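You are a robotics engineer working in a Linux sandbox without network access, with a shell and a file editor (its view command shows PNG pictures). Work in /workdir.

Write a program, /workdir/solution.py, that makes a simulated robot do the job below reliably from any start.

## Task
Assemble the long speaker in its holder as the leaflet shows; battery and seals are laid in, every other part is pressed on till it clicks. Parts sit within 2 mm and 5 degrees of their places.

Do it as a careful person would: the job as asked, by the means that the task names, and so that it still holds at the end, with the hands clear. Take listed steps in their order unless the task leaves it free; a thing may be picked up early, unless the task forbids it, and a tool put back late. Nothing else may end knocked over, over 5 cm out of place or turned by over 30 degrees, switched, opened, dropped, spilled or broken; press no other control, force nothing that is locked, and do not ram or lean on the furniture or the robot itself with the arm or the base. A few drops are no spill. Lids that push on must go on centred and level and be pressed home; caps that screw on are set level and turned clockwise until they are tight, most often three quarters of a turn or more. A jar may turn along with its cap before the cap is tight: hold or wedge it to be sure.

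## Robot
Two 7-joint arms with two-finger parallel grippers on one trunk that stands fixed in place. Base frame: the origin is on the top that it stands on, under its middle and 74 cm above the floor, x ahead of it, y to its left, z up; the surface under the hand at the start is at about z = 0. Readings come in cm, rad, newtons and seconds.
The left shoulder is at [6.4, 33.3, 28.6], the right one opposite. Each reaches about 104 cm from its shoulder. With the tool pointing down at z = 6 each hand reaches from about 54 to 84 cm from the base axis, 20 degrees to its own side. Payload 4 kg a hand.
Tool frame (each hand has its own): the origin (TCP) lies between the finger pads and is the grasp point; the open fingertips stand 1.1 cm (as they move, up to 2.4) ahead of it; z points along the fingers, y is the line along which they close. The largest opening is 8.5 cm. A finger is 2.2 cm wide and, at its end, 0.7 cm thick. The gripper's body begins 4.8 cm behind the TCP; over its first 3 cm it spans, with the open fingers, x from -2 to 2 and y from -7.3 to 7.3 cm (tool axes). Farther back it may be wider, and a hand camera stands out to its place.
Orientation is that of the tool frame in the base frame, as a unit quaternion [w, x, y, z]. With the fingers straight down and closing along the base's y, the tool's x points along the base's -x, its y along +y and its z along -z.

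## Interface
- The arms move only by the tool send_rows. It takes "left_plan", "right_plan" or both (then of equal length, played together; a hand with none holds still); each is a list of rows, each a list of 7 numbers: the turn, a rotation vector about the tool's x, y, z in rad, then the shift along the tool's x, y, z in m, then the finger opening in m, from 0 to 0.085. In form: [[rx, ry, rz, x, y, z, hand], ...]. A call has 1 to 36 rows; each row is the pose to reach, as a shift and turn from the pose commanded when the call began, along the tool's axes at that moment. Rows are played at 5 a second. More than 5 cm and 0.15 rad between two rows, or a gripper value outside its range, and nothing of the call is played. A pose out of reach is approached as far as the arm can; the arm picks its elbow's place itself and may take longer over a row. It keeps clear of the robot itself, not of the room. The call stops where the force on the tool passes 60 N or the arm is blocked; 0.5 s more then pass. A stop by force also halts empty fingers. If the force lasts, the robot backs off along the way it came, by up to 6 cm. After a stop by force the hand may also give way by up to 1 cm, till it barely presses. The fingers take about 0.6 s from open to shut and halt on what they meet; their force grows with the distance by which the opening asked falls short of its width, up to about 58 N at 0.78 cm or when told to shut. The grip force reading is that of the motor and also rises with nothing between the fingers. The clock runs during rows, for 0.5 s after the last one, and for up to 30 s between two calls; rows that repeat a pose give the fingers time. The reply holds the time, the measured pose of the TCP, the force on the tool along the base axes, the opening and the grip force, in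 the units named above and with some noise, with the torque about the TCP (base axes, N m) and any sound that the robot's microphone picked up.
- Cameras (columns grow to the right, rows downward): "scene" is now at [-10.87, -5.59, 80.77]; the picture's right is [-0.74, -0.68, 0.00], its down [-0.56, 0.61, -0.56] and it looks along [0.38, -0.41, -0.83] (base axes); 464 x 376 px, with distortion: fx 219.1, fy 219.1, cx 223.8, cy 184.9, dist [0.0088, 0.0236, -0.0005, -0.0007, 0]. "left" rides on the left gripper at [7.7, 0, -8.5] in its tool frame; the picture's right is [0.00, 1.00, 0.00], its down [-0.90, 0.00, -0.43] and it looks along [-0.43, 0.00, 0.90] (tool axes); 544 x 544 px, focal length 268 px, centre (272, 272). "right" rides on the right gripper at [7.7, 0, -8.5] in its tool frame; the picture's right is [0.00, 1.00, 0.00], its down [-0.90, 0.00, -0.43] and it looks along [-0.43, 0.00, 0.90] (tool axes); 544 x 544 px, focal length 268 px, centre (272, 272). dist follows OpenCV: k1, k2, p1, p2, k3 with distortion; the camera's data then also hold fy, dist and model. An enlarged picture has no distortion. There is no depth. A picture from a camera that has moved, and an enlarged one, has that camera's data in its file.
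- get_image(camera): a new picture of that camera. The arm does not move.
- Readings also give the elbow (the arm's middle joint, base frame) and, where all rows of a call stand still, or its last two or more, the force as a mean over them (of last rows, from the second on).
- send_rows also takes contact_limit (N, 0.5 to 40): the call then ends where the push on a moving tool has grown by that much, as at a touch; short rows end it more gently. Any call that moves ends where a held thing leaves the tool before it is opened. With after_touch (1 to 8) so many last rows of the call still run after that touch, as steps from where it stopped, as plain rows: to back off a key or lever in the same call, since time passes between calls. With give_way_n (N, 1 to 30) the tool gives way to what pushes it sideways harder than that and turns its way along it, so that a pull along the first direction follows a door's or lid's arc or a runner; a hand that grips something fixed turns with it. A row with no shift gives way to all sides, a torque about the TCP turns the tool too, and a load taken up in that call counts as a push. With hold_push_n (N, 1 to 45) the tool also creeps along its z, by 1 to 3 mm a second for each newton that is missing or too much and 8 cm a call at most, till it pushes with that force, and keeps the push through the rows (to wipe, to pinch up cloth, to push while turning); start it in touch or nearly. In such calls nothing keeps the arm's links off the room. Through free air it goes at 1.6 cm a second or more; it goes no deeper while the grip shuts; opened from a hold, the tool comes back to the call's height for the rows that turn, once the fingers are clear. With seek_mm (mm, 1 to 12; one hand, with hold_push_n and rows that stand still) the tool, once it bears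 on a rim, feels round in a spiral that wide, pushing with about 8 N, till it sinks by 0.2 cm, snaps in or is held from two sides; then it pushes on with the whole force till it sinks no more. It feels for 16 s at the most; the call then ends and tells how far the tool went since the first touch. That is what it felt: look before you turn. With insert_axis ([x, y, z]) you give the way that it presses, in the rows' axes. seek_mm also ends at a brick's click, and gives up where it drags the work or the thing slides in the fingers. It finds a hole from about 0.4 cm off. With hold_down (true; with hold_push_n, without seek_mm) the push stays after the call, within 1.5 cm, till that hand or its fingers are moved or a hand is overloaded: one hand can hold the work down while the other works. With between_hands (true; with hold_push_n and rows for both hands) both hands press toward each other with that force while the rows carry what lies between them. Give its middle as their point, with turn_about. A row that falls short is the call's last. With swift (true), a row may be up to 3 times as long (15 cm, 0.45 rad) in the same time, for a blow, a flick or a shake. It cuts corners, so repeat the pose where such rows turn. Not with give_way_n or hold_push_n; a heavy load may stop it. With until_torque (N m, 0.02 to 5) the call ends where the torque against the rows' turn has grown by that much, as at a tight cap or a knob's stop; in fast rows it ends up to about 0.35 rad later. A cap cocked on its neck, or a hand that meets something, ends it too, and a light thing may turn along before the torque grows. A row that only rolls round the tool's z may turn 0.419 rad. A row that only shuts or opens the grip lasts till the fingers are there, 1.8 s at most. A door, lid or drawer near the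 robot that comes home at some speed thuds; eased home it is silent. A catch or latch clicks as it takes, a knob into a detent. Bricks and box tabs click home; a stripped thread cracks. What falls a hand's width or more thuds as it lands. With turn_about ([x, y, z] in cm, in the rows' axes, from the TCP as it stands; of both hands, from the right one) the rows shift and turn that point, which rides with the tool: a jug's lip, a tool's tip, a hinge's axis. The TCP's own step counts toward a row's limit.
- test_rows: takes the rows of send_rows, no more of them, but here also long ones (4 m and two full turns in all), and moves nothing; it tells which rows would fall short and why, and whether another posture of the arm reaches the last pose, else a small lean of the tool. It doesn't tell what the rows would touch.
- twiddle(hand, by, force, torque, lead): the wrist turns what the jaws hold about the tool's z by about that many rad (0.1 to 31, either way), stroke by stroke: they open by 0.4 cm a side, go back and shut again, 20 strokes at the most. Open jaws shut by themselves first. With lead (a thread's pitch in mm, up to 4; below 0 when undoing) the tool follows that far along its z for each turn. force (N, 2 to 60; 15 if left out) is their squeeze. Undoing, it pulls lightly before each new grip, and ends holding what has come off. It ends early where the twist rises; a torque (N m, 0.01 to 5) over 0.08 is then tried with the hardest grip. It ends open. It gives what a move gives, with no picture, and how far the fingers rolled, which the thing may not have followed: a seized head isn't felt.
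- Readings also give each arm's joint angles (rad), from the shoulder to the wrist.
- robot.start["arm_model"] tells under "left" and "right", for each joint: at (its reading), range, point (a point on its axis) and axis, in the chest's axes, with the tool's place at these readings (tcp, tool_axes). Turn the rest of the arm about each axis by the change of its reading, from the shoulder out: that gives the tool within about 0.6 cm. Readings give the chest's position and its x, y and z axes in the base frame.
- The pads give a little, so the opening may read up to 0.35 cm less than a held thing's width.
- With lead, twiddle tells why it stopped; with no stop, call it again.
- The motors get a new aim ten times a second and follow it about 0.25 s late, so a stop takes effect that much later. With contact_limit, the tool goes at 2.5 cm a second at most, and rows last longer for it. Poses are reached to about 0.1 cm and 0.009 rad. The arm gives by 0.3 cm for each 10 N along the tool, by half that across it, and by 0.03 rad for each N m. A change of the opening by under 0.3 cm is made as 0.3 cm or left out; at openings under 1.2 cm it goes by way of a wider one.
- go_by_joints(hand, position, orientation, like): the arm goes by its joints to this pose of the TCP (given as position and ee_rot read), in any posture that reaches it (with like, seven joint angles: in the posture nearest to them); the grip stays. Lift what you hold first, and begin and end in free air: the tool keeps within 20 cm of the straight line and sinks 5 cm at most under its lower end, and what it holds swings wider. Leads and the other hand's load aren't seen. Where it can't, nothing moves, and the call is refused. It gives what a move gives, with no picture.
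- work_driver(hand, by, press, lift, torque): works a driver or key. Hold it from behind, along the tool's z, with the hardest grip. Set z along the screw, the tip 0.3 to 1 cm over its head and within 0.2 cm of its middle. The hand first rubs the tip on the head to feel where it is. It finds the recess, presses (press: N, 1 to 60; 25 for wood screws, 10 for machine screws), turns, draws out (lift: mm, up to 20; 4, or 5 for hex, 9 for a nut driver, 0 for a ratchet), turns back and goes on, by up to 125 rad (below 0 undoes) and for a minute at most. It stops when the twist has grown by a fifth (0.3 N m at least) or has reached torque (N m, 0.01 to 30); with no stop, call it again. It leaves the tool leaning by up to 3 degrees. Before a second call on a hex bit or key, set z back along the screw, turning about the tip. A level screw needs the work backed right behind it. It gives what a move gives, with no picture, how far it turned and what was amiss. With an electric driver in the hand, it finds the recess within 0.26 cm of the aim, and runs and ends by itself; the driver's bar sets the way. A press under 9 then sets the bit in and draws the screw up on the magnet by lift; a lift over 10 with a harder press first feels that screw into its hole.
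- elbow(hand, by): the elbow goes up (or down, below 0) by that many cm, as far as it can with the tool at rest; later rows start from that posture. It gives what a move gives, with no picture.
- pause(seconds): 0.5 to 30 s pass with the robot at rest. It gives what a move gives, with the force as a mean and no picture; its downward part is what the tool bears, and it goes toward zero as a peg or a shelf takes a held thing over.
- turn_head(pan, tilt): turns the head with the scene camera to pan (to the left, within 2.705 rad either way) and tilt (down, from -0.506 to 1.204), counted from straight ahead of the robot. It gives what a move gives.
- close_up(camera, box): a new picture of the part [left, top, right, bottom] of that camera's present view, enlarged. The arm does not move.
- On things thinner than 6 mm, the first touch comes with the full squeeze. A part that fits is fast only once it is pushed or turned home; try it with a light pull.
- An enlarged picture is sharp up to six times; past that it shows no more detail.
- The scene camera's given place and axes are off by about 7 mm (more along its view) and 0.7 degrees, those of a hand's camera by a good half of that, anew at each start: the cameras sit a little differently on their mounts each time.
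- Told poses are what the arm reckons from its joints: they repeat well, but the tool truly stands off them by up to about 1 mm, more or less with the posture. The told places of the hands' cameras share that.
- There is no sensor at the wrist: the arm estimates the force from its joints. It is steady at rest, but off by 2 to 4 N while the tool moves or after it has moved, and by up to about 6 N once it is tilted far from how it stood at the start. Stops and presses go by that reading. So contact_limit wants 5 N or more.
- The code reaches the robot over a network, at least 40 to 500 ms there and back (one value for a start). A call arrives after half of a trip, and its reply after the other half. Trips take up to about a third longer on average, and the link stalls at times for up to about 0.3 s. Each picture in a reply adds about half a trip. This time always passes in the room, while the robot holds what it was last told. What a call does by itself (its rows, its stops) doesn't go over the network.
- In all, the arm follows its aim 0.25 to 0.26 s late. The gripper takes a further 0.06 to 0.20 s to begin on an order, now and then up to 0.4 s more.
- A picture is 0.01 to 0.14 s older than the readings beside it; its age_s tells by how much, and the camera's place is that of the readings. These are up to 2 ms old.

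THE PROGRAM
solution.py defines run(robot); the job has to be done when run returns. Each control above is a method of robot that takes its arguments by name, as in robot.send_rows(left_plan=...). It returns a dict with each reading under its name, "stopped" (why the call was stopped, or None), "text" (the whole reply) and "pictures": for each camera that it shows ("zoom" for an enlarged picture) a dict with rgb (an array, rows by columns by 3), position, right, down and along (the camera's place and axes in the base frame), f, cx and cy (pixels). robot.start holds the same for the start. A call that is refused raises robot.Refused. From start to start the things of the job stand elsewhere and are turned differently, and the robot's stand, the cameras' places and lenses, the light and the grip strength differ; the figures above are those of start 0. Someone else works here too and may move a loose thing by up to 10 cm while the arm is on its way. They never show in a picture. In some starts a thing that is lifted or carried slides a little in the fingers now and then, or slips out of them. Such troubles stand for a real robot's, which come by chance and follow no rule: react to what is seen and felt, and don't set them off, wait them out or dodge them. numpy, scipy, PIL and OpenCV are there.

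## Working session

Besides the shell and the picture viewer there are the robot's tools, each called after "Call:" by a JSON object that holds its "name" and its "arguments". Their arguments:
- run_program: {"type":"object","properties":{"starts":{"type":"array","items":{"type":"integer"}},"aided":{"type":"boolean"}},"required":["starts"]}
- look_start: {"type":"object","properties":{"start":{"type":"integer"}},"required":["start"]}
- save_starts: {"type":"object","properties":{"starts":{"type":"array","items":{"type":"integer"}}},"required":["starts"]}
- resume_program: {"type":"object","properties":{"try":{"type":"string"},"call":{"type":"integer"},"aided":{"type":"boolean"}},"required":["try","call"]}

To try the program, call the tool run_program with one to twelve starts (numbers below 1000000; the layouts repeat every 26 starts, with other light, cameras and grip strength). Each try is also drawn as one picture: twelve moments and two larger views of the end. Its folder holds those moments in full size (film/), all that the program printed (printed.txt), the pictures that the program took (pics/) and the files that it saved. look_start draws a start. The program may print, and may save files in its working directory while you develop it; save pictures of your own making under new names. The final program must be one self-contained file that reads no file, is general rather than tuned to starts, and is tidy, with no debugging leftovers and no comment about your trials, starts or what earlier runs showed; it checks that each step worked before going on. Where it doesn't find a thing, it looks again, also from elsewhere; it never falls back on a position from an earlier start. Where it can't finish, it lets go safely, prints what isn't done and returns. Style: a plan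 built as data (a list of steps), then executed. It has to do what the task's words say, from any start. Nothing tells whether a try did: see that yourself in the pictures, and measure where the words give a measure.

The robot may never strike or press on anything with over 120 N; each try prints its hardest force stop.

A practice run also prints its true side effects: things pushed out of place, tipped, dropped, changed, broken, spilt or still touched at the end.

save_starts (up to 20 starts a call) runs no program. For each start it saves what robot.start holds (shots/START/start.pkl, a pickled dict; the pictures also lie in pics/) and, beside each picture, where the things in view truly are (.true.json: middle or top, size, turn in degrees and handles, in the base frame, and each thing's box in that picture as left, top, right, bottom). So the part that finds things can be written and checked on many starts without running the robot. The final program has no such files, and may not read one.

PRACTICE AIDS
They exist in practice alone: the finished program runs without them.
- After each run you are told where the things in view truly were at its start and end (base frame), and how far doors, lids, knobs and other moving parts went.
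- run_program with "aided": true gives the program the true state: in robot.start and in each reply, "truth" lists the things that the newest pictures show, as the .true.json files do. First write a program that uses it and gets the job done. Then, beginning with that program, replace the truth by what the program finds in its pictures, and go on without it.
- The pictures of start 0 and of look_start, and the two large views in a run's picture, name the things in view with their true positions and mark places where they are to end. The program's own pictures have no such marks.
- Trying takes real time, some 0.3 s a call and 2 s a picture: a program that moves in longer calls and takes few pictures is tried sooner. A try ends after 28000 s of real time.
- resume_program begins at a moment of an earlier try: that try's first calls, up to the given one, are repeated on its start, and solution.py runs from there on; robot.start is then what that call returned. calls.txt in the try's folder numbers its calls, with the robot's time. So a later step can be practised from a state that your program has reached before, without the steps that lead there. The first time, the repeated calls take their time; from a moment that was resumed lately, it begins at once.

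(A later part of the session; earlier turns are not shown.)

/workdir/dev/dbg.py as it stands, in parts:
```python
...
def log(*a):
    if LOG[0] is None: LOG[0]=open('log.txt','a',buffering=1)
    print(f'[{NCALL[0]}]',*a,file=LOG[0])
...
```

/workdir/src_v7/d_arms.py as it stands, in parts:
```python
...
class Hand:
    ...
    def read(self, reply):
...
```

```bash
cd /workdir; cat > dev/stat6.py <<'EOF'
import re,glob,sys
rows=[]
for f in sorted(glob.glob('runs/0[4-9]*/log.txt')):
    L=open(f).read().split('\n'); step=None
    for i,l in enumerate(L):
        m=re.search(r'PERFORM (.*) real',l)
        if m: step=m.group(1)
        m=re.search(r'SEAT aside (\S+) above (\S+)',l)
        if m and step and ('seal' in step or step=='battery'):
            fs=[x for x in L[i-3:i] if 'FIND' in x]
            t=[x for x in L[max(0,i-14):i] if 'follow press_home' in x and 'TOUCH' in x]
            rows.append((step,float(m.group(2)),float(m.group(1)),f.split('/')[1],l.split(']')[0],[re.sub(r' +',' ',x.split('match')[1]) for x in fs],re.sub(r' +',' ',t[-1].split('press_home')[1].split(' F')[0]) if t else ''))
for kind in ('seal','battery'):
    R=sorted([r for r in rows if kind in r[0]],key=lambda r:-r[1])
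    print(kind,len(R))
    for r in R[:int(sys.argv[1])]: print(r)
EOF
python dev/stat6.py 22 | cut -c1-260
```

```text
seal 167
('first seal', inf, inf, '052_start57', '[238', [' 0.63 [-0.056 -0.017 -0.014 -0. 0.002 0.001] at [18.97 -9.96 -0.01] -90', ' 0.16 [ 0.029 -0.034 -0.027 0.009 0.034 0. ] at [18.93 -3.4 5.2 ] -90'], '')
('second seal', inf, inf, '052_start69', '[416', [' 0.67 [ 0.041 0.047 0.004 -0.001 0.001 0.001] at [ 29.12 -39.95 0. ] -90', ' 0.16 [ 0.062 -0.619 0.014 0.033 -0.022 0. ] at [ 28.51 -42.82 5.25] -90'], '')
('first seal', 0.64, 0.36, '054_start1004', '[141', [' 0.64 [ 0.057 -0.153 -0.001 0. -0.001 -0. ] at [18.98 9.97 -0. ] -90', ' 0.79 [-0.227 0.258 0.362 -0.084 -0.076 -0. ] at [19.24 16.8 5.58] -90'], '')
('first seal', 0.64, 0.31, '058_start1017', '[144', [' 0.66 [-0.123 -0.106 -0.037 0. 0.001 0. ] at [ 29.11 -39.9 -0.04] -90', ' 0.84 [-0.212 0.202 0.355 -0.069 -0.093 -0. ] at [ 29.33 -33.09 5.56] -90'], '')
('first seal', 0.63, 0.35, '054_start1004', '[131', [' 0.61 [ 0.068 -0.186 0.006 -0. 0. -0.001] at [18.97 9.98 0.01] -90', ' 0.80 [-0.219 0.246 0.342 -0.082 -0.08 0. ] at [19.23 16.8 5.58] -90'], '')
('first seal', 0.6, 0.35, '058_start1017', '[134', [' 0.65 [ 0.095 -0.128 0.037 0. -0.001 -0.001] at [ 29.1 -40.1 0.04] -90', ' 0.85 [-0.259 0.204 0.318 -0.07 -0.088 0. ] at [ 29.33 -33.24 5.58] -90'], '')
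('first seal', 0.5, 0.18, '054_start1009', '[125', [' 0.64 [-0.007 -0.115 0.009 -0. -0. -0. ] at [18.86 10.1 0.01] -90', ' 0.81 [-0.147 0.082 0.285 -0.026 -0.094 -0. ] at [18.93 16.85 5.52] -90'], '')
('first seal', 0.49, 0.14, '048_start41', '[271', [' 0.60 [ 0.158 0.061 0.001 0. -0.001 -0. ] at [ 29.04 -40.2 0. ] -90', ' 0.81 [-0.124 0.045 0.281 -0.044 -0.076 0. ] at [ 29.07 -33.47 5.51] -90'], '')
('second seal', 0.49, 0.12, '048_start41', '[314', [' 0.59 [ 0.148 -0.106 -0.033 0. -0.001 -0. ] at [ 28.94 -40.19 -0.03] -90', ' 0.76 [-0.073 0.08 0.292 -0.054 -0.056 -0. ] at [ 29.02 -42.91 5.49] -90'], '')
('second seal', 0.49, 0.05, '048_start41', '[322', [' 0.60 [-0.143 0.098 -0.027 -0. 0. 0.001] at [ 29.04 -40.04 -0.03] -90', ' 0.77 [-0.029 0.034 0.269 -0.064 -0.063 -0. ] at [ 29.08 -42.81 5.47] -90'], '')
('first seal', 0.33, 0.07, '052_start55', '[251', [' 0.61 [-0.041 0.15 -0.071 -0.001 0.001 -0.001] at [ 29. -39.87 -0.07] -90', ' 0.83 [ 0.067 -0.003 0.233 -0.013 -0.043 -0. ] at [ 29. -33.34 5.4 ] -90'], ' [ 28.67 -33.9 8.21]')
('first seal', 0.31, 0.03, '051_start75', '[351', [' 0.62 [ 0.067 -0.047 0.019 -0. -0. -0.003] at [ 23.9 -39.9 0.02] -90', ' 0.84 [ 0.014 0.02 0.204 0.029 -0.029 0. ] at [ 23.93 -33.31 5.45] -90'], ' [ 24.4 -33.76 8.21]')
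('first seal', 0.29, 0.13, '070_start114', '[322', [' 0.63 [-0.136 0.16 -0.085 -0. 0.002 0.002] at [ 28.95 -39.79 -0.09] -90', ' 0.83 [ 0.126 -0.005 0.218 -0.006 -0.035 0. ] at [ 28.94 -33.33 5.37] -90'], ' [ 28.72 -33.93 8.21]')
('first seal', 0.28, 0.08, '048_start47', '[242', [' 0.63 [ 0.027 -0.053 0.032 -0. -0.002 0.004] at [18.98 9.93 0.03] -90', ' 0.82 [-0.01 0.079 0.205 0.044 0. -0. ] at [19.08 16.55 5.45] -90'], '')
('second seal', 0.28, 0.1, '064_start93', '[324', [' 0.64 [ 0.082 0.002 -0.021 -0. -0.001 -0. ] at [ 28.95 -40.05 -0.02] -90', ' 0.83 [-0.088 0.035 0.187 0.013 0.038 -0. ] at [ 28.98 -42.76 5.4 ] -90'], ' [ 29.12 -42.2 8.22]')
('first seal', 0.28, 0.03, '070_start112', '[260', [' 0.68 [ 0.02 0.034 0.025 0. 0. -0.002] at [19.15 -9.94 0.03] -90', ' 0.86 [-0.022 0.016 0.198 0.008 -0.039 0. ] at [19.16 -3.32 5.45] -90'], ' [19.26 -3.95 8.24]')
('first seal', 0.27, 0.07, '044_start33', '[262', [' 0.69 [ 0.036 0.03 0.033 -0.001 0. 0.004] at [ 29. -50.05 0.03] -90', ' 0.86 [-0.066 -0.001 0.194 -0.034 0.008 -0. ] at [ 28.97 -43.38 5.46] -90'], ' [ 28.53 -43.43 8.25]')
('first seal', 0.27, 0.09, '055_start72', '[348', [' 0.61 [-0.035 0.125 -0.083 -0. 0.002 -0.001] at [ 29.03 -44.89 -0.08] -90', ' 0.84 [ 0.048 -0.076 0.197 -0.006 -0.037 -0. ] at [ 28.95 -38.35 5.35] -90'], ' [ 28.92 -38.97 8.17]')
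('first seal', 0.27, 0.13, '070_start114', '[337', [' 0.63 [-0.012 0.027 -0.07 -0. 0.001 -0. ] at [ 28.97 -39.78 -0.07] -90', ' 0.83 [ 0.125 -0.007 0.205 -0.006 -0.033 -0. ] at [ 28.97 -33.31 5.37] -90'], ' [ 28.8 -33.83 8.19]')
('first seal', 0.26, 0.1, '064_start103', '[296', [' 0.62 [-0.014 0.126 -0.045 -0. 0.001 0.002] at [ 28.99 -40.01 -0.05] -90', ' 0.82 [ 0.091 -0.027 0.182 -0.006 -0.039 -0. ] at [ 28.96 -33.5 5.37] -90'], ' [ 28.73 -34.06 8.2 ]')
('first seal', 0.26, 0.14, '070_start114', '[352', [' 0.63 [-0.001 -0.021 -0.06 -0. 0.001 -0. ] at [ 28.95 -39.78 -0.06] -90', ' 0.83 [ 0.136 -0.003 0.2 -0.005 -0.03 -0. ] at [ 28.95 -33.32 5.38] -90'], ' [ 28.86 -33.83 8.16]')
('first seal', 0.25, 0.08, '064_start92', '[350', [' 0.68 [-0.036 0.097 -0.007 -0. 0. -0.001] at [ 28.97 -39.88 -0.01] -90', ' 0.86 [ 0.055 -0.056 0.162 -0.014 -0.034 -0. ] at [ 28.92 -33.33 5.39] -90'], ' [ 28.73 -33.99 8.19]')
battery 116
('battery', inf, inf, '044_start34', '[79', [' 0.78 [-0.006 0.097 -0.087 -0. 0.001 -0.002] at [ 18.83 -10.06 -0.09] -90', ' 0.77 [ 0.04 -0.029 -0.002 -0.011 -0.003 0.018] at [18.79 -5.1 1.11] -89'], ' [18.93 -5.06 5.19]')
('battery', inf, inf, '044_start34', '[84', [' 0.81 [-0.003 0.079 -0.051 -0. 0. -0.001] at [ 18.81 -10.06 -0.05] -90', ' 0.74 [ 0.034 0.026 -0.006 0.038 0.002 0.016] at [18.83 -5.1 1.14] -89'], '')
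('battery', inf, inf, '054_start1013', '[90', [' 0.73 [ 0.004 -0.009 -0.069 -0. 0. -0. ] at [ 28.98 -39.94 -0.07] -90', ' 0.27 [-0.218 -0.64 0.113 0.057 -0.082 -0.03 ] at [ 28.33 -34.72 1.25] -92'], '')
('battery', inf, inf, '058_start1037', '[110', [' 0.64 [ 0.033 0.029 -0.03 0. 0. -0. ] at [ 24. -39.99 -0.03] -90', ' 0.43 [ 0.245 0.068 0.123 0.058 0.009 -0.01 ] at [ 24.08 -35.23 1.29] -91'], '')
('battery', 0.8, 0.42, '054_start1013', '[68', [' 0.75 [-0.015 -0.227 -0.087 0. 0.001 0.001] at [ 29. -39.93 -0.09] -90', ' 0.61 [ 0.295 0.108 0.493 0.062 -0.097 0.058] at [ 29.1 -35.23 1.61] -87'], '')
('battery', 0.8, 0.42, '054_start1013', '[79', [' 0.75 [ 0.001 -0.212 -0.079 0. 0.001 0. ] at [ 28.99 -39.93 -0.08] -90', ' 0.61 [ 0.295 0.116 0.503 0.058 -0.097 0.058] at [ 29.09 -35.23 1.63] -87'], '')
('battery', 0.39, 0.35, '058_start1037', '[72', [' 0.65 [-0.066 -0.09 -0.032 -0. 0. -0.003] at [ 23.98 -39.96 -0.03] -90', ' 0.64 [ 0.326 0.014 0.16 0.002 -0.09 0.01 ] at [ 24. -35.28 1.33] -90'], '')
('battery', 0.36, 0.33, '058_start1037', '[95', [' 0.65 [-0.066 -0.075 -0.056 0. 0.001 -0.001] at [ 23.97 -39.95 -0.06] -90', ' 0.63 [ 0.309 0.014 0.138 0.001 -0.088 0.009] at [ 24. -35.27 1.28] -90'], '')
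('battery', 0.3, 0.14, '062_start1030', '[862', [' 0.61 [-0.233 -0.017 -0.004 -0. 0.002 0.004] at [19.03 10.07 -0. ] -90', ' 0.69 [ 0.143 0.002 0.285 0.002 0.004 -0.001] at [19.02 14.93 1.49] -90'], ' [19.09 15.4 5.35]')
('battery', 0.27, 0.06, '058_start1038', '[73', [' 0.62 [ 0.054 -0.129 -0.056 -0. -0. -0.002] at [ 18.92 -50.14 -0.06] -90', ' 0.51 [-0.008 0.053 0.196 0.06 -0.009 0.003] at [ 18.99 -45.13 1.34] -90'], '')
('battery', 0.24, 0.07, '054_start1011', '[144', [' 0.63 [-0.011 0.03 -0.027 0. 0.001 0. ] at [ 24.07 -39.87 -0.03] -90', ' 0.65 [ 0.066 -0.007 0.195 -0.019 -0.012 0.005] at [ 24.07 -34.93 1.37] -90'], '')
('battery', 0.24, 0.1, '061_start1056', '[677', [' 0.67 [ 0.047 -0.043 -0.02 0. 0.001 0. ] at [18.98 10.06 -0.02] -90', ' 0.72 [ 0.09 -0.019 0.213 -0.008 0.007 -0.006] at [18.97 14.97 1.4 ] -90'], ' [19.04 15.59 5.34]')
('battery', 0.23, 0.13, '048_start41', '[78', [' 0.70 [-0.163 0.007 -0.092 0. 0.001 -0.001] at [ 29.16 -39.94 -0.09] -90', ' 0.66 [ 0.113 0.018 0.211 -0.008 -0.005 0.008] at [ 29.19 -35.05 1.32] -90'], '')
('battery', 0.23, 0.12, '060_start77', '[136', [' 0.74 [-0.092 -0.1 -0.081 -0.001 0.002 0.001] at [ 28.88 -39.98 -0.08] -90', ' 0.62 [-0.05 0.089 0.192 0.028 -0.006 0.008] at [ 28.98 -34.94 1.32] -90'], ' [ 28.32 -35.05 5.27]')
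('battery', 0.22, 0.1, '054_start1006', '[145', [' 0.75 [ 0.115 -0.181 -0.053 -0. 0.001 -0. ] at [ 28.85 -40.09 -0.05] -90', ' 0.63 [-0.038 0.065 0.187 0.018 -0.006 0.008] at [ 28.93 -35.06 1.34] -90'], ' [ 28.36 -34.97 5.25]')
('battery', 0.22, 0.07, '054_start1011', '[133', [' 0.64 [-0.15 -0.022 -0.029 0. 0.001 0. ] at [ 24.04 -39.88 -0.03] -90', ' 0.68 [ 0.062 -0.017 0.183 -0.016 -0.009 0.005] at [ 24.03 -34.94 1.36] -90'], '')
('battery', 0.22, 0.09, '054_start1011', '[155', [' 0.64 [-0.015 -0.003 -0.048 0. 0.001 0. ] at [ 24.06 -39.85 -0.05] -90', ' 0.67 [ 0.063 -0.044 0.183 -0.019 -0.009 0.006] at [ 24.03 -34.91 1.34] -90'], '')
('battery', 0.22, 0.08, '058_start1018', '[109', [' 0.78 [ 0.141 -0.183 -0.033 -0.001 0. -0.001] at [ 28.8 -40.07 -0.03] -90', ' 0.65 [-0.031 0.077 0.188 0.018 -0.006 0.001] at [ 28.88 -35.04 1.36] -90'], ' [ 28.33 -34.97 5.27]')
('battery', 0.22, 0.15, '058_start1019', '[135', [' 0.76 [ 0.133 -0.093 -0.07 -0.002 0.001 0.001] at [ 18.92 -10.02 -0.07] -90', ' 0.63 [-0.042 0.105 0.194 0.014 -0.005 0.013] at [19.03 -4.98 1.33] -89'], ' [19. -4.99 5.19]')
('battery', 0.2, 0.06, '051_start63', '[119', [' 0.69 [-0.124 -0.004 -0.073 -0. 0.001 -0.001] at [ 28.94 -40.04 -0.07] -90', ' 0.69 [ 0.044 -0.022 0.141 -0.002 0.021 0.005] at [ 28.93 -35.08 1.27] -90'], '')
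('battery', 0.2, 0.16, '064_start98', '[88', [' 0.71 [ 0.14 -0.03 -0.028 -0. -0.001 0.002] at [ 29.01 -45.13 -0.03] -90', ' 0.73 [-0.151 -0.039 0.145 -0.006 0.018 -0.001] at [ 28.97 -39.98 1.31] -90'], ' [ 29.09 -39.39 5.24]')
('battery', 0.19, 0.12, '050_start44', '[133', [' 0.70 [-0.076 -0.204 -0.201 -0. 0.002 -0.001] at [ 28.72 -40.03 -0.2 ] -90', ' 0.66 [-0.05 0.101 0.166 0.019 -0.004 0.004] at [ 28.82 -34.98 1.18] -90'], '')
```

```bash
cd /workdir; cat > dev/stat7.py <<'EOF'
import re,glob,sys
for f in sorted(glob.glob('runs/0[5-9]*/log.txt')):
    L=open(f).read().split('\n'); step=None; seq={}
    for i,l in enumerate(L):
        m=re.search(r'PERFORM (.*) real',l)
        if m: step=m.group(1)
        m=re.search(r'SEAT aside (\S+) above (\S+)',l)
        if m and step and ('seal' in step):
            fs=[x for x in L[i-1:i] if 'FIND' in x]
            v=[float(x) for x in re.findall(r'-?\d+\.\d*',fs[0].split('match')[1])]
            t=[x for x in L[max(0,i-14):i] if 'follow press_home' in x and 'TOUCH' in x]
            p=[x for x in L[max(0,i-10):i] if 'press press' in x]
            g=lambda x:re.findall(r'-?\d+\.\d*',x.split('[',2)[2])[2]
            seq.setdefault(step,[]).append('a%.2f u%.2f z%.2f t(%.3f,%.3f) %s>%s'%(float(m.group(1)),float(m.group(2)),v[9],v[4],v[5],g(t[-1]) if t else '',g(p[-2]) if len(p)>1 else ''))
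    for s,v in seq.items():
        if len(v)>1 or sys.argv[1:]: print(f.split('/')[1],s[:3],' | '.join(v))
EOF
python dev/stat7.py | cut -c1-260; python dev/stat7.py all | grep "^070" | cut -c1-160
```

```text
051_start75 fir a0.03 u0.31 z5.45 t(0.029,-0.029) 8.21>8.16 | a0.06 u0.11 z5.33 t(-0.001,0.000) 8.2>8.1
052_start55 fir a0.07 u0.33 z5.40 t(-0.013,-0.043) 8.21>8.11 | a0.03 u0.12 z5.36 t(0.000,-0.009) 8.25>8.1
052_start57 fir ainf uinf z5.20 t(0.009,0.034) > | a0.05 u0.08 z5.31 t(-0.001,0.001) 8.1>8.05
052_start68 sec a0.05 u0.24 z5.38 t(0.016,-0.038) 8.27>8.19 | a0.06 u0.20 z5.34 t(0.005,-0.033) 8.21>8.1
052_start69 sec ainf uinf z5.25 t(0.033,-0.022) > | a0.06 u0.07 z5.29 t(-0.002,-0.001) 8.14>8.05
054_start1004 fir a0.35 u0.63 z5.58 t(-0.082,-0.080) > | a0.36 u0.64 z5.58 t(-0.084,-0.076) > | a0.03 u0.08 z5.32 t(0.001,-0.001) 8.13>8.05
054_start1009 fir a0.18 u0.50 z5.52 t(-0.026,-0.094) > | a0.11 u0.09 z5.32 t(0.000,0.001) 8.11>8.04
054_start1010 sec a0.12 u0.22 z5.39 t(-0.025,0.016) 8.28>8.22 | a0.10 u0.14 z5.35 t(-0.011,0.010) 8.24>8.17
055_start71 fir a0.07 u0.23 z5.41 t(0.025,-0.011) 8.37>8.16 | a0.06 u0.22 z5.41 t(0.022,-0.008) 8.19>8.13
055_start72 fir a0.09 u0.27 z5.35 t(-0.006,-0.037) 8.17>8.14 | a0.05 u0.13 z5.38 t(-0.003,-0.017) 8.19>8.07
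058_start1017 fir a0.35 u0.60 z5.58 t(-0.070,-0.088) > | a0.31 u0.64 z5.56 t(-0.069,-0.093) > | a0.05 u0.09 z5.28 t(0.003,0.002) 8.13>8.02
064_start103 fir a0.10 u0.26 z5.37 t(-0.006,-0.039) 8.2>8.15 | a0.06 u0.13 z5.33 t(0.002,-0.010) 8.2>8.08
064_start92 fir a0.08 u0.25 z5.39 t(-0.014,-0.034) 8.19>8.12 | a0.08 u0.17 z5.37 t(0.004,-0.019) 8.16>8.12
064_start93 sec a0.10 u0.28 z5.40 t(0.013,0.038) 8.22>8.13 | a0.10 u0.22 z5.35 t(0.019,0.025) 8.17>8.11 | a0.06 u0.12 z5.36 t(0.009,0.008) 8.12>8.03
070_start104 fir a0.06 u0.22 z5.36 t(-0.001,-0.040) 8.21>8.14 | a0.04 u0.13 z5.35 t(0.004,-0.007) 8.2>8.08
070_start111 sec a0.07 u0.23 z5.39 t(-0.034,0.007) 8.23>8.15 | a0.06 u0.12 z5.34 t(0.004,0.007) 8.15>8.08
070_start112 fir a0.03 u0.28 z5.45 t(0.008,-0.039) 8.24>8.19 | a0.05 u0.18 z5.43 t(-0.012,-0.013) 8.34>8.16
070_start114 fir a0.13 u0.29 z5.37 t(-0.006,-0.035) 8.21>8.14 | a0.13 u0.27 z5.37 t(-0.006,-0.033) 8.19>8.14 | a0.14 u0.26 z5.38 t(-0.005,-0.030) 8.16>8.12
070_start104 fir a0.06 u0.22 z5.36 t(-0.001,-0.040) 8.21>8.14 | a0.04 u0.13 z5.35 t(0.004,-0.007) 8.2>8.08
070_start104 sec a0.02 u0.09 z5.27 t(0.002,-0.002) 8.1>8.06
070_start105 fir a0.03 u0.11 z5.32 t(0.005,-0.002) 8.2>8.07
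070_start105 sec a0.08 u0.11 z5.36 t(0.005,-0.004) 8.26>8.15
070_start106 fir a0.02 u0.17 z5.33 t(0.004,-0.014) 8.24>8.09
070_start106 sec a0.07 u0.20 z5.38 t(0.010,-0.027) 8.23>8.13
070_start107 fir a0.11 u0.12 z5.31 t(0.001,0.001) 8.14>8.03
070_start107 sec a0.07 u0.14 z5.31 t(0.003,0.006) 8.21>8.08
070_start108 fir a0.08 u0.10 z5.23 t(0.001,0.006) 8.03>7.95
070_start108 sec a0.06 u0.09 z5.25 t(-0.004,-0.000) 8.18>8.08
070_start109 fir a0.06 u0.11 z5.32 t(0.001,0.001) 8.14>8.02
070_start109 sec a0.00 u0.12 z5.38 t(0.004,0.002) 8.17>8.12
070_start110 fir a0.12 u0.04 z5.27 t(0.000,-0.002) 8.15>8.02
070_start110 sec a0.07 u0.11 z5.39 t(0.000,0.000) >8.12
070_start111 fir a0.07 u0.16 z5.33 t(0.010,-0.008) 8.2>8.09
070_start111 sec a0.07 u0.23 z5.39 t(-0.034,0.007) 8.23>8.15 | a0.06 u0.12 z5.34 t(0.004,0.007) 8.15>8.08
070_start112 fir a0.03 u0.28 z5.45 t(0.008,-0.039) 8.24>8.19 | a0.05 u0.18 z5.43 t(-0.012,-0.013) 8.34>8.16
070_start112 sec a0.10 u0.11 z5.34 t(-0.001,0.006) 8.21>8.09
070_start113 fir a0.05 u0.09 z5.26 t(0.002,-0.000) 8.15>8.03
070_start113 sec a0.04 u0.05 z5.26 t(-0.003,0.001) 8.04>8.
070_start114 fir a0.13 u0.29 z5.37 t(-0.006,-0.035) 8.21>8.14 | a0.13 u0.27 z5.37 t(-0.006,-0.033) 8.19>8.14 | a0.14 u0.26 z5.38 t(-0.005,-0.030) 8.16>8.12
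070_start115 fir a0.05 u0.12 z5.30 t(0.003,-0.001) 8.1>8.06
070_start115 sec a0.02 u0.11 z5.32 t(0.001,0.002) 8.12>8.09
```

```bash
cd /workdir; cat src/e_room.py
```

```text
# ---------------------------------------------------------------- keeping clear of things

TRUNK = Shape(50.0, *(rod(x, y, 12.2, 0, 33) for x, y, _ in SHOULDER.values()), rod(0, 0, 11.8, 0, 8),
              Block(-2, 0, 19.4, 6.4, 6.5, 11.5), Block(-1.5, 0, 7, 4, 11, 35), Block(-6, 0, 10, 4, 35, 65),
              Block(-10, 0, 22, 22, 65, 95))
IDLE_ARM = Shape(50.0, rod(0, 0, 14.8, 22, 76))
# The walls, the shelf and the neighbouring job, in the holder's frame.
SURROUNDINGS = Shape(50.0, Block(81.5, 0, 40, 200, 0, 200), Block(0, 64.5, 300, 40, 0, 200), Block(42, -79, 80, 80, 0, 200),
                     Block(-39.7, 7.5, 20, 28, 0, 5), Block(-31.2, 7.5, 1.5, 21, 0, 14.8), Block(-85, 10, 80, 40, 0, 12),
                     Block(-80, 34, 90, 22, 0, 33))
LEAFLET = Shape(0.6, Block(0, 0, 42, 30.6, -0.6, 0, edges="top"))
LEAFLET_SLANT = np.radians(60)
DETOURS = (0, 0.6, 1.5, 2.2, 3, 4, 5, -2, 6, 7.5, -4, 10, -7, 14, -10, 18, 23, 28, 34)


def leaflet_frame(foot):
    """The leaflet's pose from that of the middle of its lower edge."""
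    slant = Rotation.from_euler("x", LEAFLET_SLANT).as_matrix()
    return foot @ pose(slant @ (0, 15.3, 0), slant)


def clearance(balls, things):
    """The least distance from the balls (x, y, z, radius) to any of the (shape, frame) pairs, up to 3 cm."""
    least = 3.0
    for shape, frame in things:
        centres = carry(inverse(frame), balls[:, :3])
        near = np.maximum(shape.low - centres, centres - shape.high).max(1) < balls[:, 3] + least
        if near.any():
            least = min(least, (shape.distance(centres[near]) - balls[near, 3]).min())
    return least


def placed(frame, balls):
    return np.c_[carry(frame, balls[:, :3]), balls[:, 3]]


def room_for(side, tool, balls, things):
    """The clearance of the hand's balls and of its arm at a tool pose."""
    idle = IDLE_ARM, pose(SHOULDER[side] * (1, -1, 0))
    return clearance(np.vstack([placed(tool, balls), arm_balls(side, joints_for(side, tool))]), [idle, *things])


def as_balls(points, radius=0.0):
    return np.c_[points, np.full(len(points), radius)]


@cache
def balls_of(shape):
    """Points all over a shape's bounding box, as balls."""
    return as_balls(grid(shape.low, shape.high, 1.5))


def bottom(tool, balls):
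    return (placed(tool, balls) @ (0, 0, 1, -1)).min()


def lifted(side, tool, balls, things, floor):
    """The tool pose raised till the hand is over the floor, or as far towards that as there is room."""
    needed = min(room_for(side, tool, balls, things), 1.0) - 0.2
    while bottom(tool, balls) < floor:
        higher = shifted(tool, 1.5 * UP)
        if not reaches(side, higher, 6) or room_for(side, higher, balls, things) < needed:
            break
        tool = higher
    return tool


def postures(stops, stride):
    """Joint angles along straight lines through the stops, the first one left out."""
    return [joints for first, last in zip(stops, stops[1:])
            for joints in np.linspace(first, last, int(np.abs(last - first)[:6].max() / stride) + 2)[1:]]


def bends(first, last):
    """Lists of postures to pass between two others: none, then ever wider and higher ones."""
    yield []
    chance = np.random.default_rng(0)
    for size in np.linspace(0.1, 1, 150):
        for count in (1, 2):
            on_line = first + np.sort(chance.random((count, 1)), axis=0) * (last - first)
            aside = chance.normal((0, -0.5, 0, 0, 0, 0.3, 0), (0.4, 0.4, 0, 0.6, 0.3, 0.4, 0.5), (count, 7))
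            yield list(np.clip(on_line + size * aside, np.r_[JOINT_LOW[:6], -9], np.r_[JOINT_HIGH[:6], 9]))


def swing_route(hand, goal, balls, things, floor):
    """A tool pose over the hand, and postures from there to over the goal; none where there is no way."""
    ends = [lifted(hand.side, tool, balls, things, floor) for tool in (hand.pose, goal)]
    first, last = (joints_for(hand.side, tool) for tool in ends)
    first[6] += hand.winding()
    lowest = min(floor - 1, *(bottom(tool, balls) - 0.5 for tool in ends))
    spare = [room_for(hand.side, tool, balls, things) - 0.2 for tool in ends]

    def clear(joints):
        tool = tool_at(hand.side, joints)
        needed = min(2.0, *(room + 3 * np.abs(joints - end)[:6].max() for room, end in zip(spare, (first, last))))
        return bottom(tool, balls) > lowest and room_for(hand.side, tool, balls, things) > needed

    for stops in ([first, *between_ends, last] for between_ends in bends(first, last)):
        if all(clear(joints) for count in (5, 50) for a, b in zip(stops, stops[1:]) for joints in np.linspace(a, b, count)):
            return ends[0], postures(stops, 0.9)
    return ends[0], []


def safe_height(side, tool, balls, things, floor, margin, detours):
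    """The tool pose moved up or down as little as it takes to be in reach and clear of everything, if it can be."""
    lowest = floor + tool[2, 3] - bottom(tool, balls)
    for change in detours:
        there = at_height(tool, max(lowest, tool[2, 3]) + change)
        if there[2, 3] >= lowest and reaches(side, there, 6) and room_for(side, there, balls, things) > margin:
            return there
    return None


def courses(hand, goal):
    """Lists of tool poses from the hand to the goal: the straight one, then ever longer ones with a bend."""
    start, joints = hand.pose, joints_for(hand.side, goal) - joints_for(hand.side, hand.pose)
    spin = joints[0] - joints[6] + hand.winding()
    spin += (yaw_of(goal) - yaw_of(start) - spin + np.pi) % (2 * np.pi) - np.pi
    tilt = step_of(inverse(start) @ pose(start[:3, 3], turn("z", -spin) @ goal[:3, :3]))
    height = min(start[2, 3], goal[2, 3])
    first, last = np.r_[start[:2, 3], 0], np.r_[goal[:2, 3], 1]
    strides = np.array([2, 2, 0.1 / max(abs(spin), np.linalg.norm(tilt), 0.01)])

    def through(*stops):
        marks = [a + (b - a) * share for a, b in zip(stops, stops[1:])
                 for share in np.linspace(0, 1, int(np.abs((b - a) / strides).max()) + 1, endpoint=False)]
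        return [flat_pose(x, y, height, spin * share) @ pose(axes=start[:3, :3]) @ nudge(tilt * share)
                for x, y, share in [*marks, last]]

    yield through(first, last)
    bends = [np.array([x, y]) for x in range(12, 53, 8) for y in range(-72, 73, 8)]
    bends.sort(key=lambda bend: np.linalg.norm(bend - first[:2]) ** 2 + np.linalg.norm(bend - last[:2]) ** 2)
    for bend in bends[:50]:
        yield through(first, np.r_[bend, 0.5], last)
        yield through(first, np.r_[bend, 0], np.r_[bend, 1], last)


def route(hand, goal, balls, things, floor):
    """Tool poses from over the hand to over the goal, each at a safe height; none where there is no way."""
    for (margin, detours), course in product(((0.8, DETOURS[:11]), (0.8, DETOURS), (0.1, DETOURS)), courses(hand, goal)):
        way = list(takewhile(lambda tool: tool is not None,
                             (safe_height(hand.side, tool, balls, things, floor, margin, detours) for tool in course)))
        if len(way) == len(course):
            return [at_height(tool, max(near[2, 3] for near in way[max(k - 2, 0):k + 3])) for k, tool in enumerate(way)]
    return []


# ---------------------------------------------------------------- choosing how to hold a part

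LEANS = np.radians([0, 5, -5, 10, -10, 15, -15, 20, -20, 25, -25, 30, -30, 35, -35, 40, -40, 45, 50])
HOVER = 4.5
PAD = grid(np.array([-1.1, 0, -2]), np.array([1.1, 0, 0]), 0.05)


@dataclass(frozen=True, eq=False)
class Hold:
    """One way to hold a part: the hand, the grip, the lean about the closing line and the tool's pose in the part's frame."""
    side: str
    grip: Grip
    lean: float
    tool: np.ndarray

    @property
    def cost(self):
        return (self.lean / (0.2 if self.lean > 0 else 0.15)) ** 2 + self.grip.cost

    def resembles(self, other):
        return other is not None and self.side == other.side and np.abs(self.tool - other.tool).max() < 0.25


def tool_on(grip, flip, lean):
    """The tool's pose in a grip, with the camera on one side or, if flipped, on the other."""
    axes = turn("z", grip.direction + (np.pi / 2 if flip else -np.pi / 2)) @ DOWN @ turn("y", lean)
    pad = (PAD + tip_ahead(grip.width) * UP) @ axes.T
    height = grip.low - pad[:, 2].min()
    patch = pad[pad[:, 2] + height <= grip.high].mean(0)
    return pose((grip.x - patch[0], grip.y - patch[1], height), axes)


@cache
def holds_of(kind, grips):
    return [Hold(side, grip, lean, tool_on(grip, flip, lean)) for lean in LEANS for side in SHOULDER for grip in grips
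            if grip.leans[0] <= abs(lean) <= grip.leans[1]
            for flip in (False, True) if not flip or grip.x or grip.y or kind.turns == 1]


def twins(kind, frame):
    """The frames in which the part looks as it does in this one."""
    return [frame @ flat_pose(0, 0, 0, 2 * np.pi * k / kind.turns) for k in range(kind.turns)]


def turned_over(kind, frame):
    return turned_about(frame, kind.shape.middle, np.pi * frame[:3, 0])


def ways_up(kind, frame):
    return [frame, turned_over(kind, frame)] if kind.reversible else [frame]


def twin_like(kind, frame, other):
    """Of all the frames in which the part looks as in this one, the one that is turned most like the other."""
    frame = max(ways_up(kind, frame), key=lambda way: way[:3, 2] @ other[:3, 2])
    axes, step = frame[:3, :3].T @ other[:3, :3], 1e-6 if kind.turns == ROUND else 2 * np.pi / kind.turns
    return frame @ flat_pose(0, 0, 0, step * round(np.arctan2(axes[1, 0] - axes[0, 1], axes[0, 0] + axes[1, 1]) / step))


def grip_on(skin, low, aside):
    """A grip along x on a skin's points, down to a height and aside of the origin; none where it would not hold."""
    under = skin[(np.abs(skin[:, 1] - aside) < 1.15) & (skin[:, 2] > low - 0.05)]
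    inner = under[(np.abs(under[:, 1] - aside) < 0.85) & (under[:, 2] > low + 0.27)]
    if len(inner) < 8 or not np.ptp(under[:, 0]) - 0.15 < np.ptp(inner[:, 0]) < WIDE_OPEN - Grip.gape:
        return None
    patches = [inner[side * inner[:, 0] > (side * inner[:, 0]).max() - 0.07, 1:] for side in BOTH]
    start, end = np.max([patch.min(0) for patch in patches], 0), np.min([patch.max(0) for patch in patches], 0)
    width, (y, height) = np.ptp(inner[:, 0]), (start + end) / 2
    skew = np.linalg.norm(np.maximum(start - end, 0)) / max(width, 0.1)
    cost = 25 * skew + 12 * max(0.8 - (max(end[1], height) - low), 0) + 0.5 * abs(y) + 1.5 * abs(y - aside)
    return None if skew > 0.6 else Grip(inner[:, 0].min() + width / 2, ALONG, round(width, 1), low, max(end[1], height),
                                        seats=False, y=aside, cost=cost)


def grabs(kind, frame):
    """Holds by which a part can be taken however it lies: a ring by its wall, the others by opposite sides."""
    shape = kind.shape
    if kind is SEAL:
        holds = [replace(hold, tool=twin @ hold.tool) for hold in holds_of(kind, kind.grips) for twin in twins(kind, np.eye(4))]
        return [hold for hold in holds if (frame @ hold.tool)[2, 2] < -0.7]
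    level = facing(frame[:3, 2])[:, 1] if kind.turns == ROUND else frame[:3, np.abs(frame[2, :3]).argmin()]
    holds = []
    for yaw in np.arctan2(level[1], level[0]) + np.arange(0, np.pi, np.pi / 12):
        base = inverse(frame) @ flat_pose(*carry(frame, shape.middle)[:2], 0, yaw)
        skin = carry(inverse(base), shape.skin)
        lows = np.linspace(skin[:, 2].min() + 0.05, skin[:, 2].max() - 0.38, 6)
        grips = (grip_on(skin, low, share * shape.radius) for low in lows for share in (0, 0.3, -0.3, 0.6, -0.6))
        for grip in filter(None, grips):
            tools = [(lean, base @ tool_on(grip, flip, lean)) for flip in (False, True) for lean in (0, *LEANS[3:])]
            holds += [Hold(side, variant, lean, tool) for variant in (grip, replace(grip, gape=0.34, cost=grip.cost + 2.5))
                      for lean, tool in tools for side in SHOULDER]
    return holds


def straddles(kind, frame, hold):
    """Whether the open fingers come down clear of the part itself."""
    balls = placed(frame @ hold.tool, gripper_balls(hold.grip.opening))
    return clearance(np.vstack([balls + (0, 0, height, 0) for height in (0, 0.3, 0.7)]), [(kind.shape, frame)]) > 0.1


def summits(kind, frame):
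    """Points on top of a part however it lies: one by its middle, the others round about."""
    shape, skin = kind.shape, carry(frame, kind.shape.skin)
    aims = carry(frame, [shape.middle, *(0.3 * shape.middle + 0.7 * shape.corners)])
    return skin[list(dict.fromkeys((skin[:, 2] - 0.7 * np.linalg.norm((skin - aim)[:, :2], axis=1)).argmax() for aim in aims))]


def turned_up(kind, frame, hold):
    """The part's frame after the hold has turned it as far towards upright as the hand can lean."""
    def turned(way):
        axis, up = (frame @ hold.tool)[:3, 1], way[:3, 2]
        angle = (np.arctan2(np.cross(up, UP) @ axis, up[2] - (up @ axis) * axis[2]) + 2.2) % (2 * np.pi) - 2.2
        return nudge(np.r_[0, 0, 0, axis * np.clip(angle, -0.66 - hold.lean, 1.19 - hold.lean)]) @ frame

    return min(map(turned, ways_up(kind, frame)), key=lambda result: lean_of(kind, result))


def lean_of(kind, frame):
    """How far the part is from upright."""
    return min(tilt_of(frame), np.pi - tilt_of(frame)) if kind.reversible else tilt_of(frame)


def landing(kind, frame, hold):
    """The part's frame, turned as it is, over the origin and as low as the table lets the hold go; and its drop."""
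    frame = shifted(frame, -np.r_[carry(frame, kind.shape.middle)[:2], carry(frame, kind.shape.skin)[:, 2].min()])
    drop = -min(0, *(bottom(frame @ hold.tool, gripper_balls(round(hold.grip.width + more, 2))) for more in (0, 1.0)))
    return shifted(frame, drop * UP), drop


def strain(side, tool, opening, things, needed):
    """How awkward it is to bring the tool straight down to a pose; infinite where it cannot be done."""
    path = [shifted(tool, height * UP) for height in (0, HOVER + 2, 1.2, 3)]
    if not all(reaches(side, there) for there in path[:2]):
        return np.inf
    balls, room = gripper_balls(round(opening, 2)), 3.0
    for there in path:
        room = min(room, room_for(side, there, balls, things))
        if room < needed or bottom(there, balls) < -0.1:
            return np.inf
    joints, wrist_room = joints_for(side, tool), room_for(side, path[1], balls[balls[:, 3] > 2.5], things)
    return (2 * max(0.6 - room, 0) + 40 * max(min(needed + 0.4, 0.1) - room, 0) + 0.7 * (3 - wrist_room)
            + 2 * max(abs(joints[6]) - 2, 0) ** 2 + 6 * max(0.8 - joints[3], 0) + 5 * max(abs(joints[0]) - 1.7, 0))


def best_twin(hold, frames, opening, things, needed, wrist=None):
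    """The strain and the frame of the handiest of a part's twin frames, for the last joint at that angle if given."""
    costs = [strain(hold.side, frame @ hold.tool, opening, things, needed)
             + (0 if wrist is None else 0.3 * abs(joints_for(hold.side, frame @ hold.tool)[6] - wrist)) for frame in frames]
    return min(costs), frames[int(np.argmin(costs))]
```

```bash
cd /workdir; cat src/c_vision.py; grep -c "passed its limit\|blocked" runs/0[5-7]*/log.txt | grep -v ":0"
```

```text
# ---------------------------------------------------------------- fitting shapes to pictures

def camera_pose(picture):
    left, _, right = np.linalg.svd(np.c_[picture["right"], picture["down"], picture["along"]])
    return pose(picture["position"], left @ right)


class View:
    """A picture with its camera's pose, and the known (shape, frame) pairs that may hide things in it."""

    def __init__(self, picture, camera, known=()):
        self.rgb, self.camera, self.known, self.mask = picture["rgb"], camera, list(known), None
        self.eye, self.size = camera[:3, 3], np.array(self.rgb.shape[1::-1])
        self.focal, self.centre = picture["f"], np.array([picture["cx"], picture["cy"]]) - 0.5
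        self.tone = np.log(cv2.GaussianBlur(self.rgb.astype(np.float32), (0, 0), 0.8) + 20)

    def among(self, things):
        """The same view with more things known."""
        view = copy(self)
        view.known, view.mask = self.known + list(things), None
        return view

    def depth(self, points):
        return np.maximum((points - self.eye) @ self.camera[:3, 2], 1e-3)

    def project(self, points):
        return self.centre + self.focal * ((points - self.eye) @ self.camera[:3, :2]) / self.depth(points)[..., None]

    def shows(self, points):
        pixels = self.project(points)
        seen = ((pixels > 4) & (pixels < self.size - 5)).all(1)
        for shape, frame in self.known:
            back = inverse(frame)
            seen[seen] = ~shape.hides(carry(back, self.eye), carry(back, points[seen]), 0.06)
        return seen

    def edges(self, shape, frame):
        """The shape's visible edge points, their pixels and the edges' normals in the picture."""
        points, directions = shape.edges_seen(carry(inverse(frame), self.eye))
        points, directions = carry(frame, points), directions @ frame[:3, :3].T
        seen = self.shows(points)
        points, pixels = points[seen], self.project(points[seen])
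        tangents = unit(self.project(points + 1e-3 * directions[seen]) - pixels)
        return points, pixels, tangents[:, ::-1] * (-1, 1)

    def unexplained(self, pixels):
        """Which of the pixels are away from the edges of the known things."""
        if self.mask is None:
            self.mask = np.ones(self.tone.shape[:2], np.float32)
            for shape, frame in self.known:
                points = carry(frame, shape.sketch.edges_seen(carry(inverse(frame), self.eye))[0])
                points = points[self.shows(points + 0.2 * unit(self.eye - points))]
                for pixel, depth in zip(np.rint(self.project(points)).astype(int).tolist(), self.depth(points)):
                    cv2.circle(self.mask, pixel, round(0.16 * self.focal / depth), 0, -1)
        return sample(self.mask, pixels) > 0.5

    def support(self, shape, frame):
        """The normals of the shape's unexplained edge points, how well each is borne out, and their share of all."""
        points, pixels, normals = self.edges(shape, frame)
        fresh = self.unexplained(pixels[None])[0] if len(points) else []
        if sum(fresh) < 6:
            return np.zeros((0, 2)), np.zeros(0), 0.0
        weights = self.nearest_edges(pixels[fresh], normals[fresh], max(0.02 * self.focal / np.median(self.depth(points)), 1))[1]
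        return normals[fresh], 3 * weights / (1 + 2 * weights), sum(fresh) / len(shape.edges_seen(carry(inverse(frame), self.eye))[0])

    def evidence(self, shape, frame):
        """How much of the shape the unexplained edges bear out, from 0 to 1, in the direction where that is least."""
        normals, weights, share = self.support(shape, frame)
        expected = normals.T @ normals + 0.03 * max(len(normals), 1) * np.eye(2)
        return np.linalg.eigvals(np.linalg.solve(expected, (normals.T * weights) @ normals)).real.min() * min(share / 0.6, 1)

    def spot_behind(self, pixel):
        """Where the line of sight through a pixel meets the table or a known thing."""
        ray = self.camera[:3, :3] @ np.r_[(pixel - self.centre) / self.focal, 1]
        points = np.linspace(self.eye, self.eye + ray * self.eye[2] / max(-ray[2], 0.2), 200)[10:]
        inside = np.any([shape.distance(carry(inverse(frame), points)) < 0.2 for shape, frame in self.known], axis=0)
        return points[inside.argmax() if inside.any() else -1]

    def points_at(self, height):
        """For each pixel, the point at that height on its line of sight."""
        pixels = np.stack(np.meshgrid(*map(np.arange, self.size)), axis=-1)
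        rays = (pixels - self.centre) / self.focal @ self.camera[:3, :2].T + self.camera[:3, 2]
        return self.eye + rays * (height - self.eye[2]) / rays[..., 2:]

    def apart(self, shape, first, second):
        """How far apart the shape looks in two frames."""
        points = [carry(frame, shape.corners) for frame in (first, second)]
        pixels = np.linalg.norm(self.project(points[0]) - self.project(points[1]), axis=1)
        return (pixels * self.depth(points[0])).mean() / self.focal

    def nearest_edges(self, pixels, normals, reach):
        """For each pixel, the way along its normal to the likeliest edge, and that edge's weight."""
        span = int(3 * reach) + 3
        steps = np.arange(-span, span + 0.1, 0.5)
        line = pixels[:, None] + steps[:, None] * normals[:, None]
        aside = normals[:, None, ::-1] * (-1, 1)
        profile = np.mean([sample(self.tone, line + k * aside) for k in range(-2, 3)], axis=0)
        slope, steps = np.linalg.norm(profile[:, 4:] - profile[:, :-4], axis=2) / 2, steps[3:-3]
        before, here, after = slope[:, :-2], slope[:, 1:-1], slope[:, 2:]
        weight = (here >= before) * (here > after) * (here > 0.012) * here / (here + 0.06)
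        weight = weight * np.exp(-steps ** 2 / (2 * reach ** 2))
        best = np.arange(len(pixels)), weight.argmax(1)
        bend = np.minimum(before[best] - 2 * here[best] + after[best], -1e-9)
        return steps[best[1]] + 0.5 * np.clip(0.5 * (before[best] - after[best]) / bend, -1, 1), weight[best]

    def agreement(self, shape, frame, pivot, steps, grain):
        """How well the shape's edges lie along those in the picture after each of the pivot's steps."""
        points, _, normals = self.edges(shape, frame)
        if len(points) < 3:
            return np.zeros(len(steps))
        few = slice(None, None, len(points) // 160 + 1)
        local, blur = carry(inverse(pivot), points[few]), grain * self.focal / np.median(self.depth(points))
        moved = carry(pivot, local @ Rotation.from_rotvec(steps[:, 3:]).as_matrix().transpose(0, 2, 1) + steps[:, None, :3])
        pixels = self.project(moved).clip(0, self.size - 1)
        low, high = np.maximum(pixels.min((0, 1)) - 8, 0).astype(int), (pixels.max((0, 1)) + 8).astype(int)
        field = cv2.GaussianBlur(edge_field(self.tone[low[1]:high[1], low[0]:high[0]]), (0, 0), max(blur, 0.5))
        return (sample(field, pixels - low) * doubled(normals[few])).sum(2).mean(1)


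def sample(image, pixels):
    return cv2.remap(image, pixels.astype(np.float32), None, cv2.INTER_LINEAR, borderMode=cv2.BORDER_REPLICATE)


def doubled(directions):
    """Directions in a plane with their angles doubled, so that opposite ones are the same."""
    x, y = directions[..., 0], directions[..., 1]
    return np.stack([x * x - y * y, 2 * x * y], axis=-1)


def edge_field(tone):
    """For each pixel, the doubled normal of the edge through it, as long as the edge is clear (up to 1)."""
    slopes = np.stack([cv2.Sobel(tone, cv2.CV_32F, *order, scale=1 / 8) for order in ((1, 0), (0, 1))], axis=-1)
    strength = np.sqrt((slopes ** 2).sum((2, 3)))
    return doubled(slopes).sum(2) / (strength * (strength + 0.08) + 1e-9)[..., None]


@dataclass
class Fit:
    frame: np.ndarray
    match: float


SCATTER = np.random.default_rng(0).normal(size=(5000, 6))


def find(views, shape, frame, leeway, pivot=None, grain=0.06):
    """The best fit from the frame itself and from the likeliest of many poses round it."""
    pivot = frame if pivot is None else pivot
    steps, starts = SCATTER * leeway, [np.zeros(6)]
    scores = sum(view.agreement(shape, frame, pivot, steps, grain) for view in views)
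    for _ in range(3):
        starts.append(steps[scores.argmax()])
        scores[np.linalg.norm((steps - starts[-1]) * (1, 1, 1, 3, 3, 3), axis=1) < 3 * grain] = -1
    return max((fit(views, shape, frame, leeway, pivot, 2 * grain, start) for start in starts), key=lambda found: found.match)


def fit(views, shape, frame, leeway, pivot=None, reach=0.15, step=(0, 0, 0, 0, 0, 0)):
    """Moves the frame, beginning with the step, till the shape's edges lie on those in the views.

    The leeway tells how far it is likely to move along and about the pivot's axes.
    """
    pivot = frame if pivot is None else pivot
    held, stiffness = inverse(pivot) @ frame, np.diag(1 / np.maximum(leeway, 1e-5) ** 2)
    step, match = np.array(step, float), 0.0
    for width in np.geomspace(reach, 0.02, 5).tolist() + [0.02]:
        now = pivot @ nudge(step)
        rows = np.vstack([edge_rows(view, shape, now @ held, now, width) for view in views])
        if len(rows) < 12:
            return Fit(frame, 0.0)
        slopes, gaps, scales, weights = rows[:, :6], rows[:, 6], rows[:, 7], rows[:, 8]
        change = np.zeros(6)
        for _ in range(4):
            trust = weights / (1 + ((gaps - slopes @ change) / scales) ** 2) * 40 / len(rows) / (scales / 2) ** 2
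            change = np.linalg.solve((slopes.T * trust) @ slopes + stiffness, (slopes.T * trust) @ gaps - stiffness @ step)
        step, match = step + change, weights.mean()
    return Fit(pivot @ nudge(step) @ held, match)


def edge_rows(view, shape, frame, pivot, width):
    """For each edge point: its slopes by a step of the pivot, its gap, the gap's scale and a weight."""
    points, pixels, normals = view.edges(shape, frame)
    if len(points) < 3:
        return np.zeros((0, 9))
    pixel_size = view.depth(points) / view.focal
    reach = max(width / np.median(pixel_size), 1.0)
    gaps, weights = view.nearest_edges(pixels, normals, reach)
    outward = ((pixels - view.centre) * normals).sum(1) / view.focal
    slopes = np.c_[normals, -outward] @ view.camera[:3, :3].T @ pivot[:3, :3]
    return np.c_[slopes, np.cross(carry(inverse(pivot), points), slopes), gaps * pixel_size, reach * pixel_size, weights]
runs/054_start1013/log.txt:1
runs/055_start101/log.txt:3
runs/055_start74/log.txt:2
runs/061_start1040/log.txt:4
runs/062_start1030/log.txt:2
runs/062_start1031/log.txt:19
runs/062_start1045/log.txt:8
runs/064_start91/log.txt:1
runs/070_start108/log.txt:1
runs/070_start114/log.txt:19
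```

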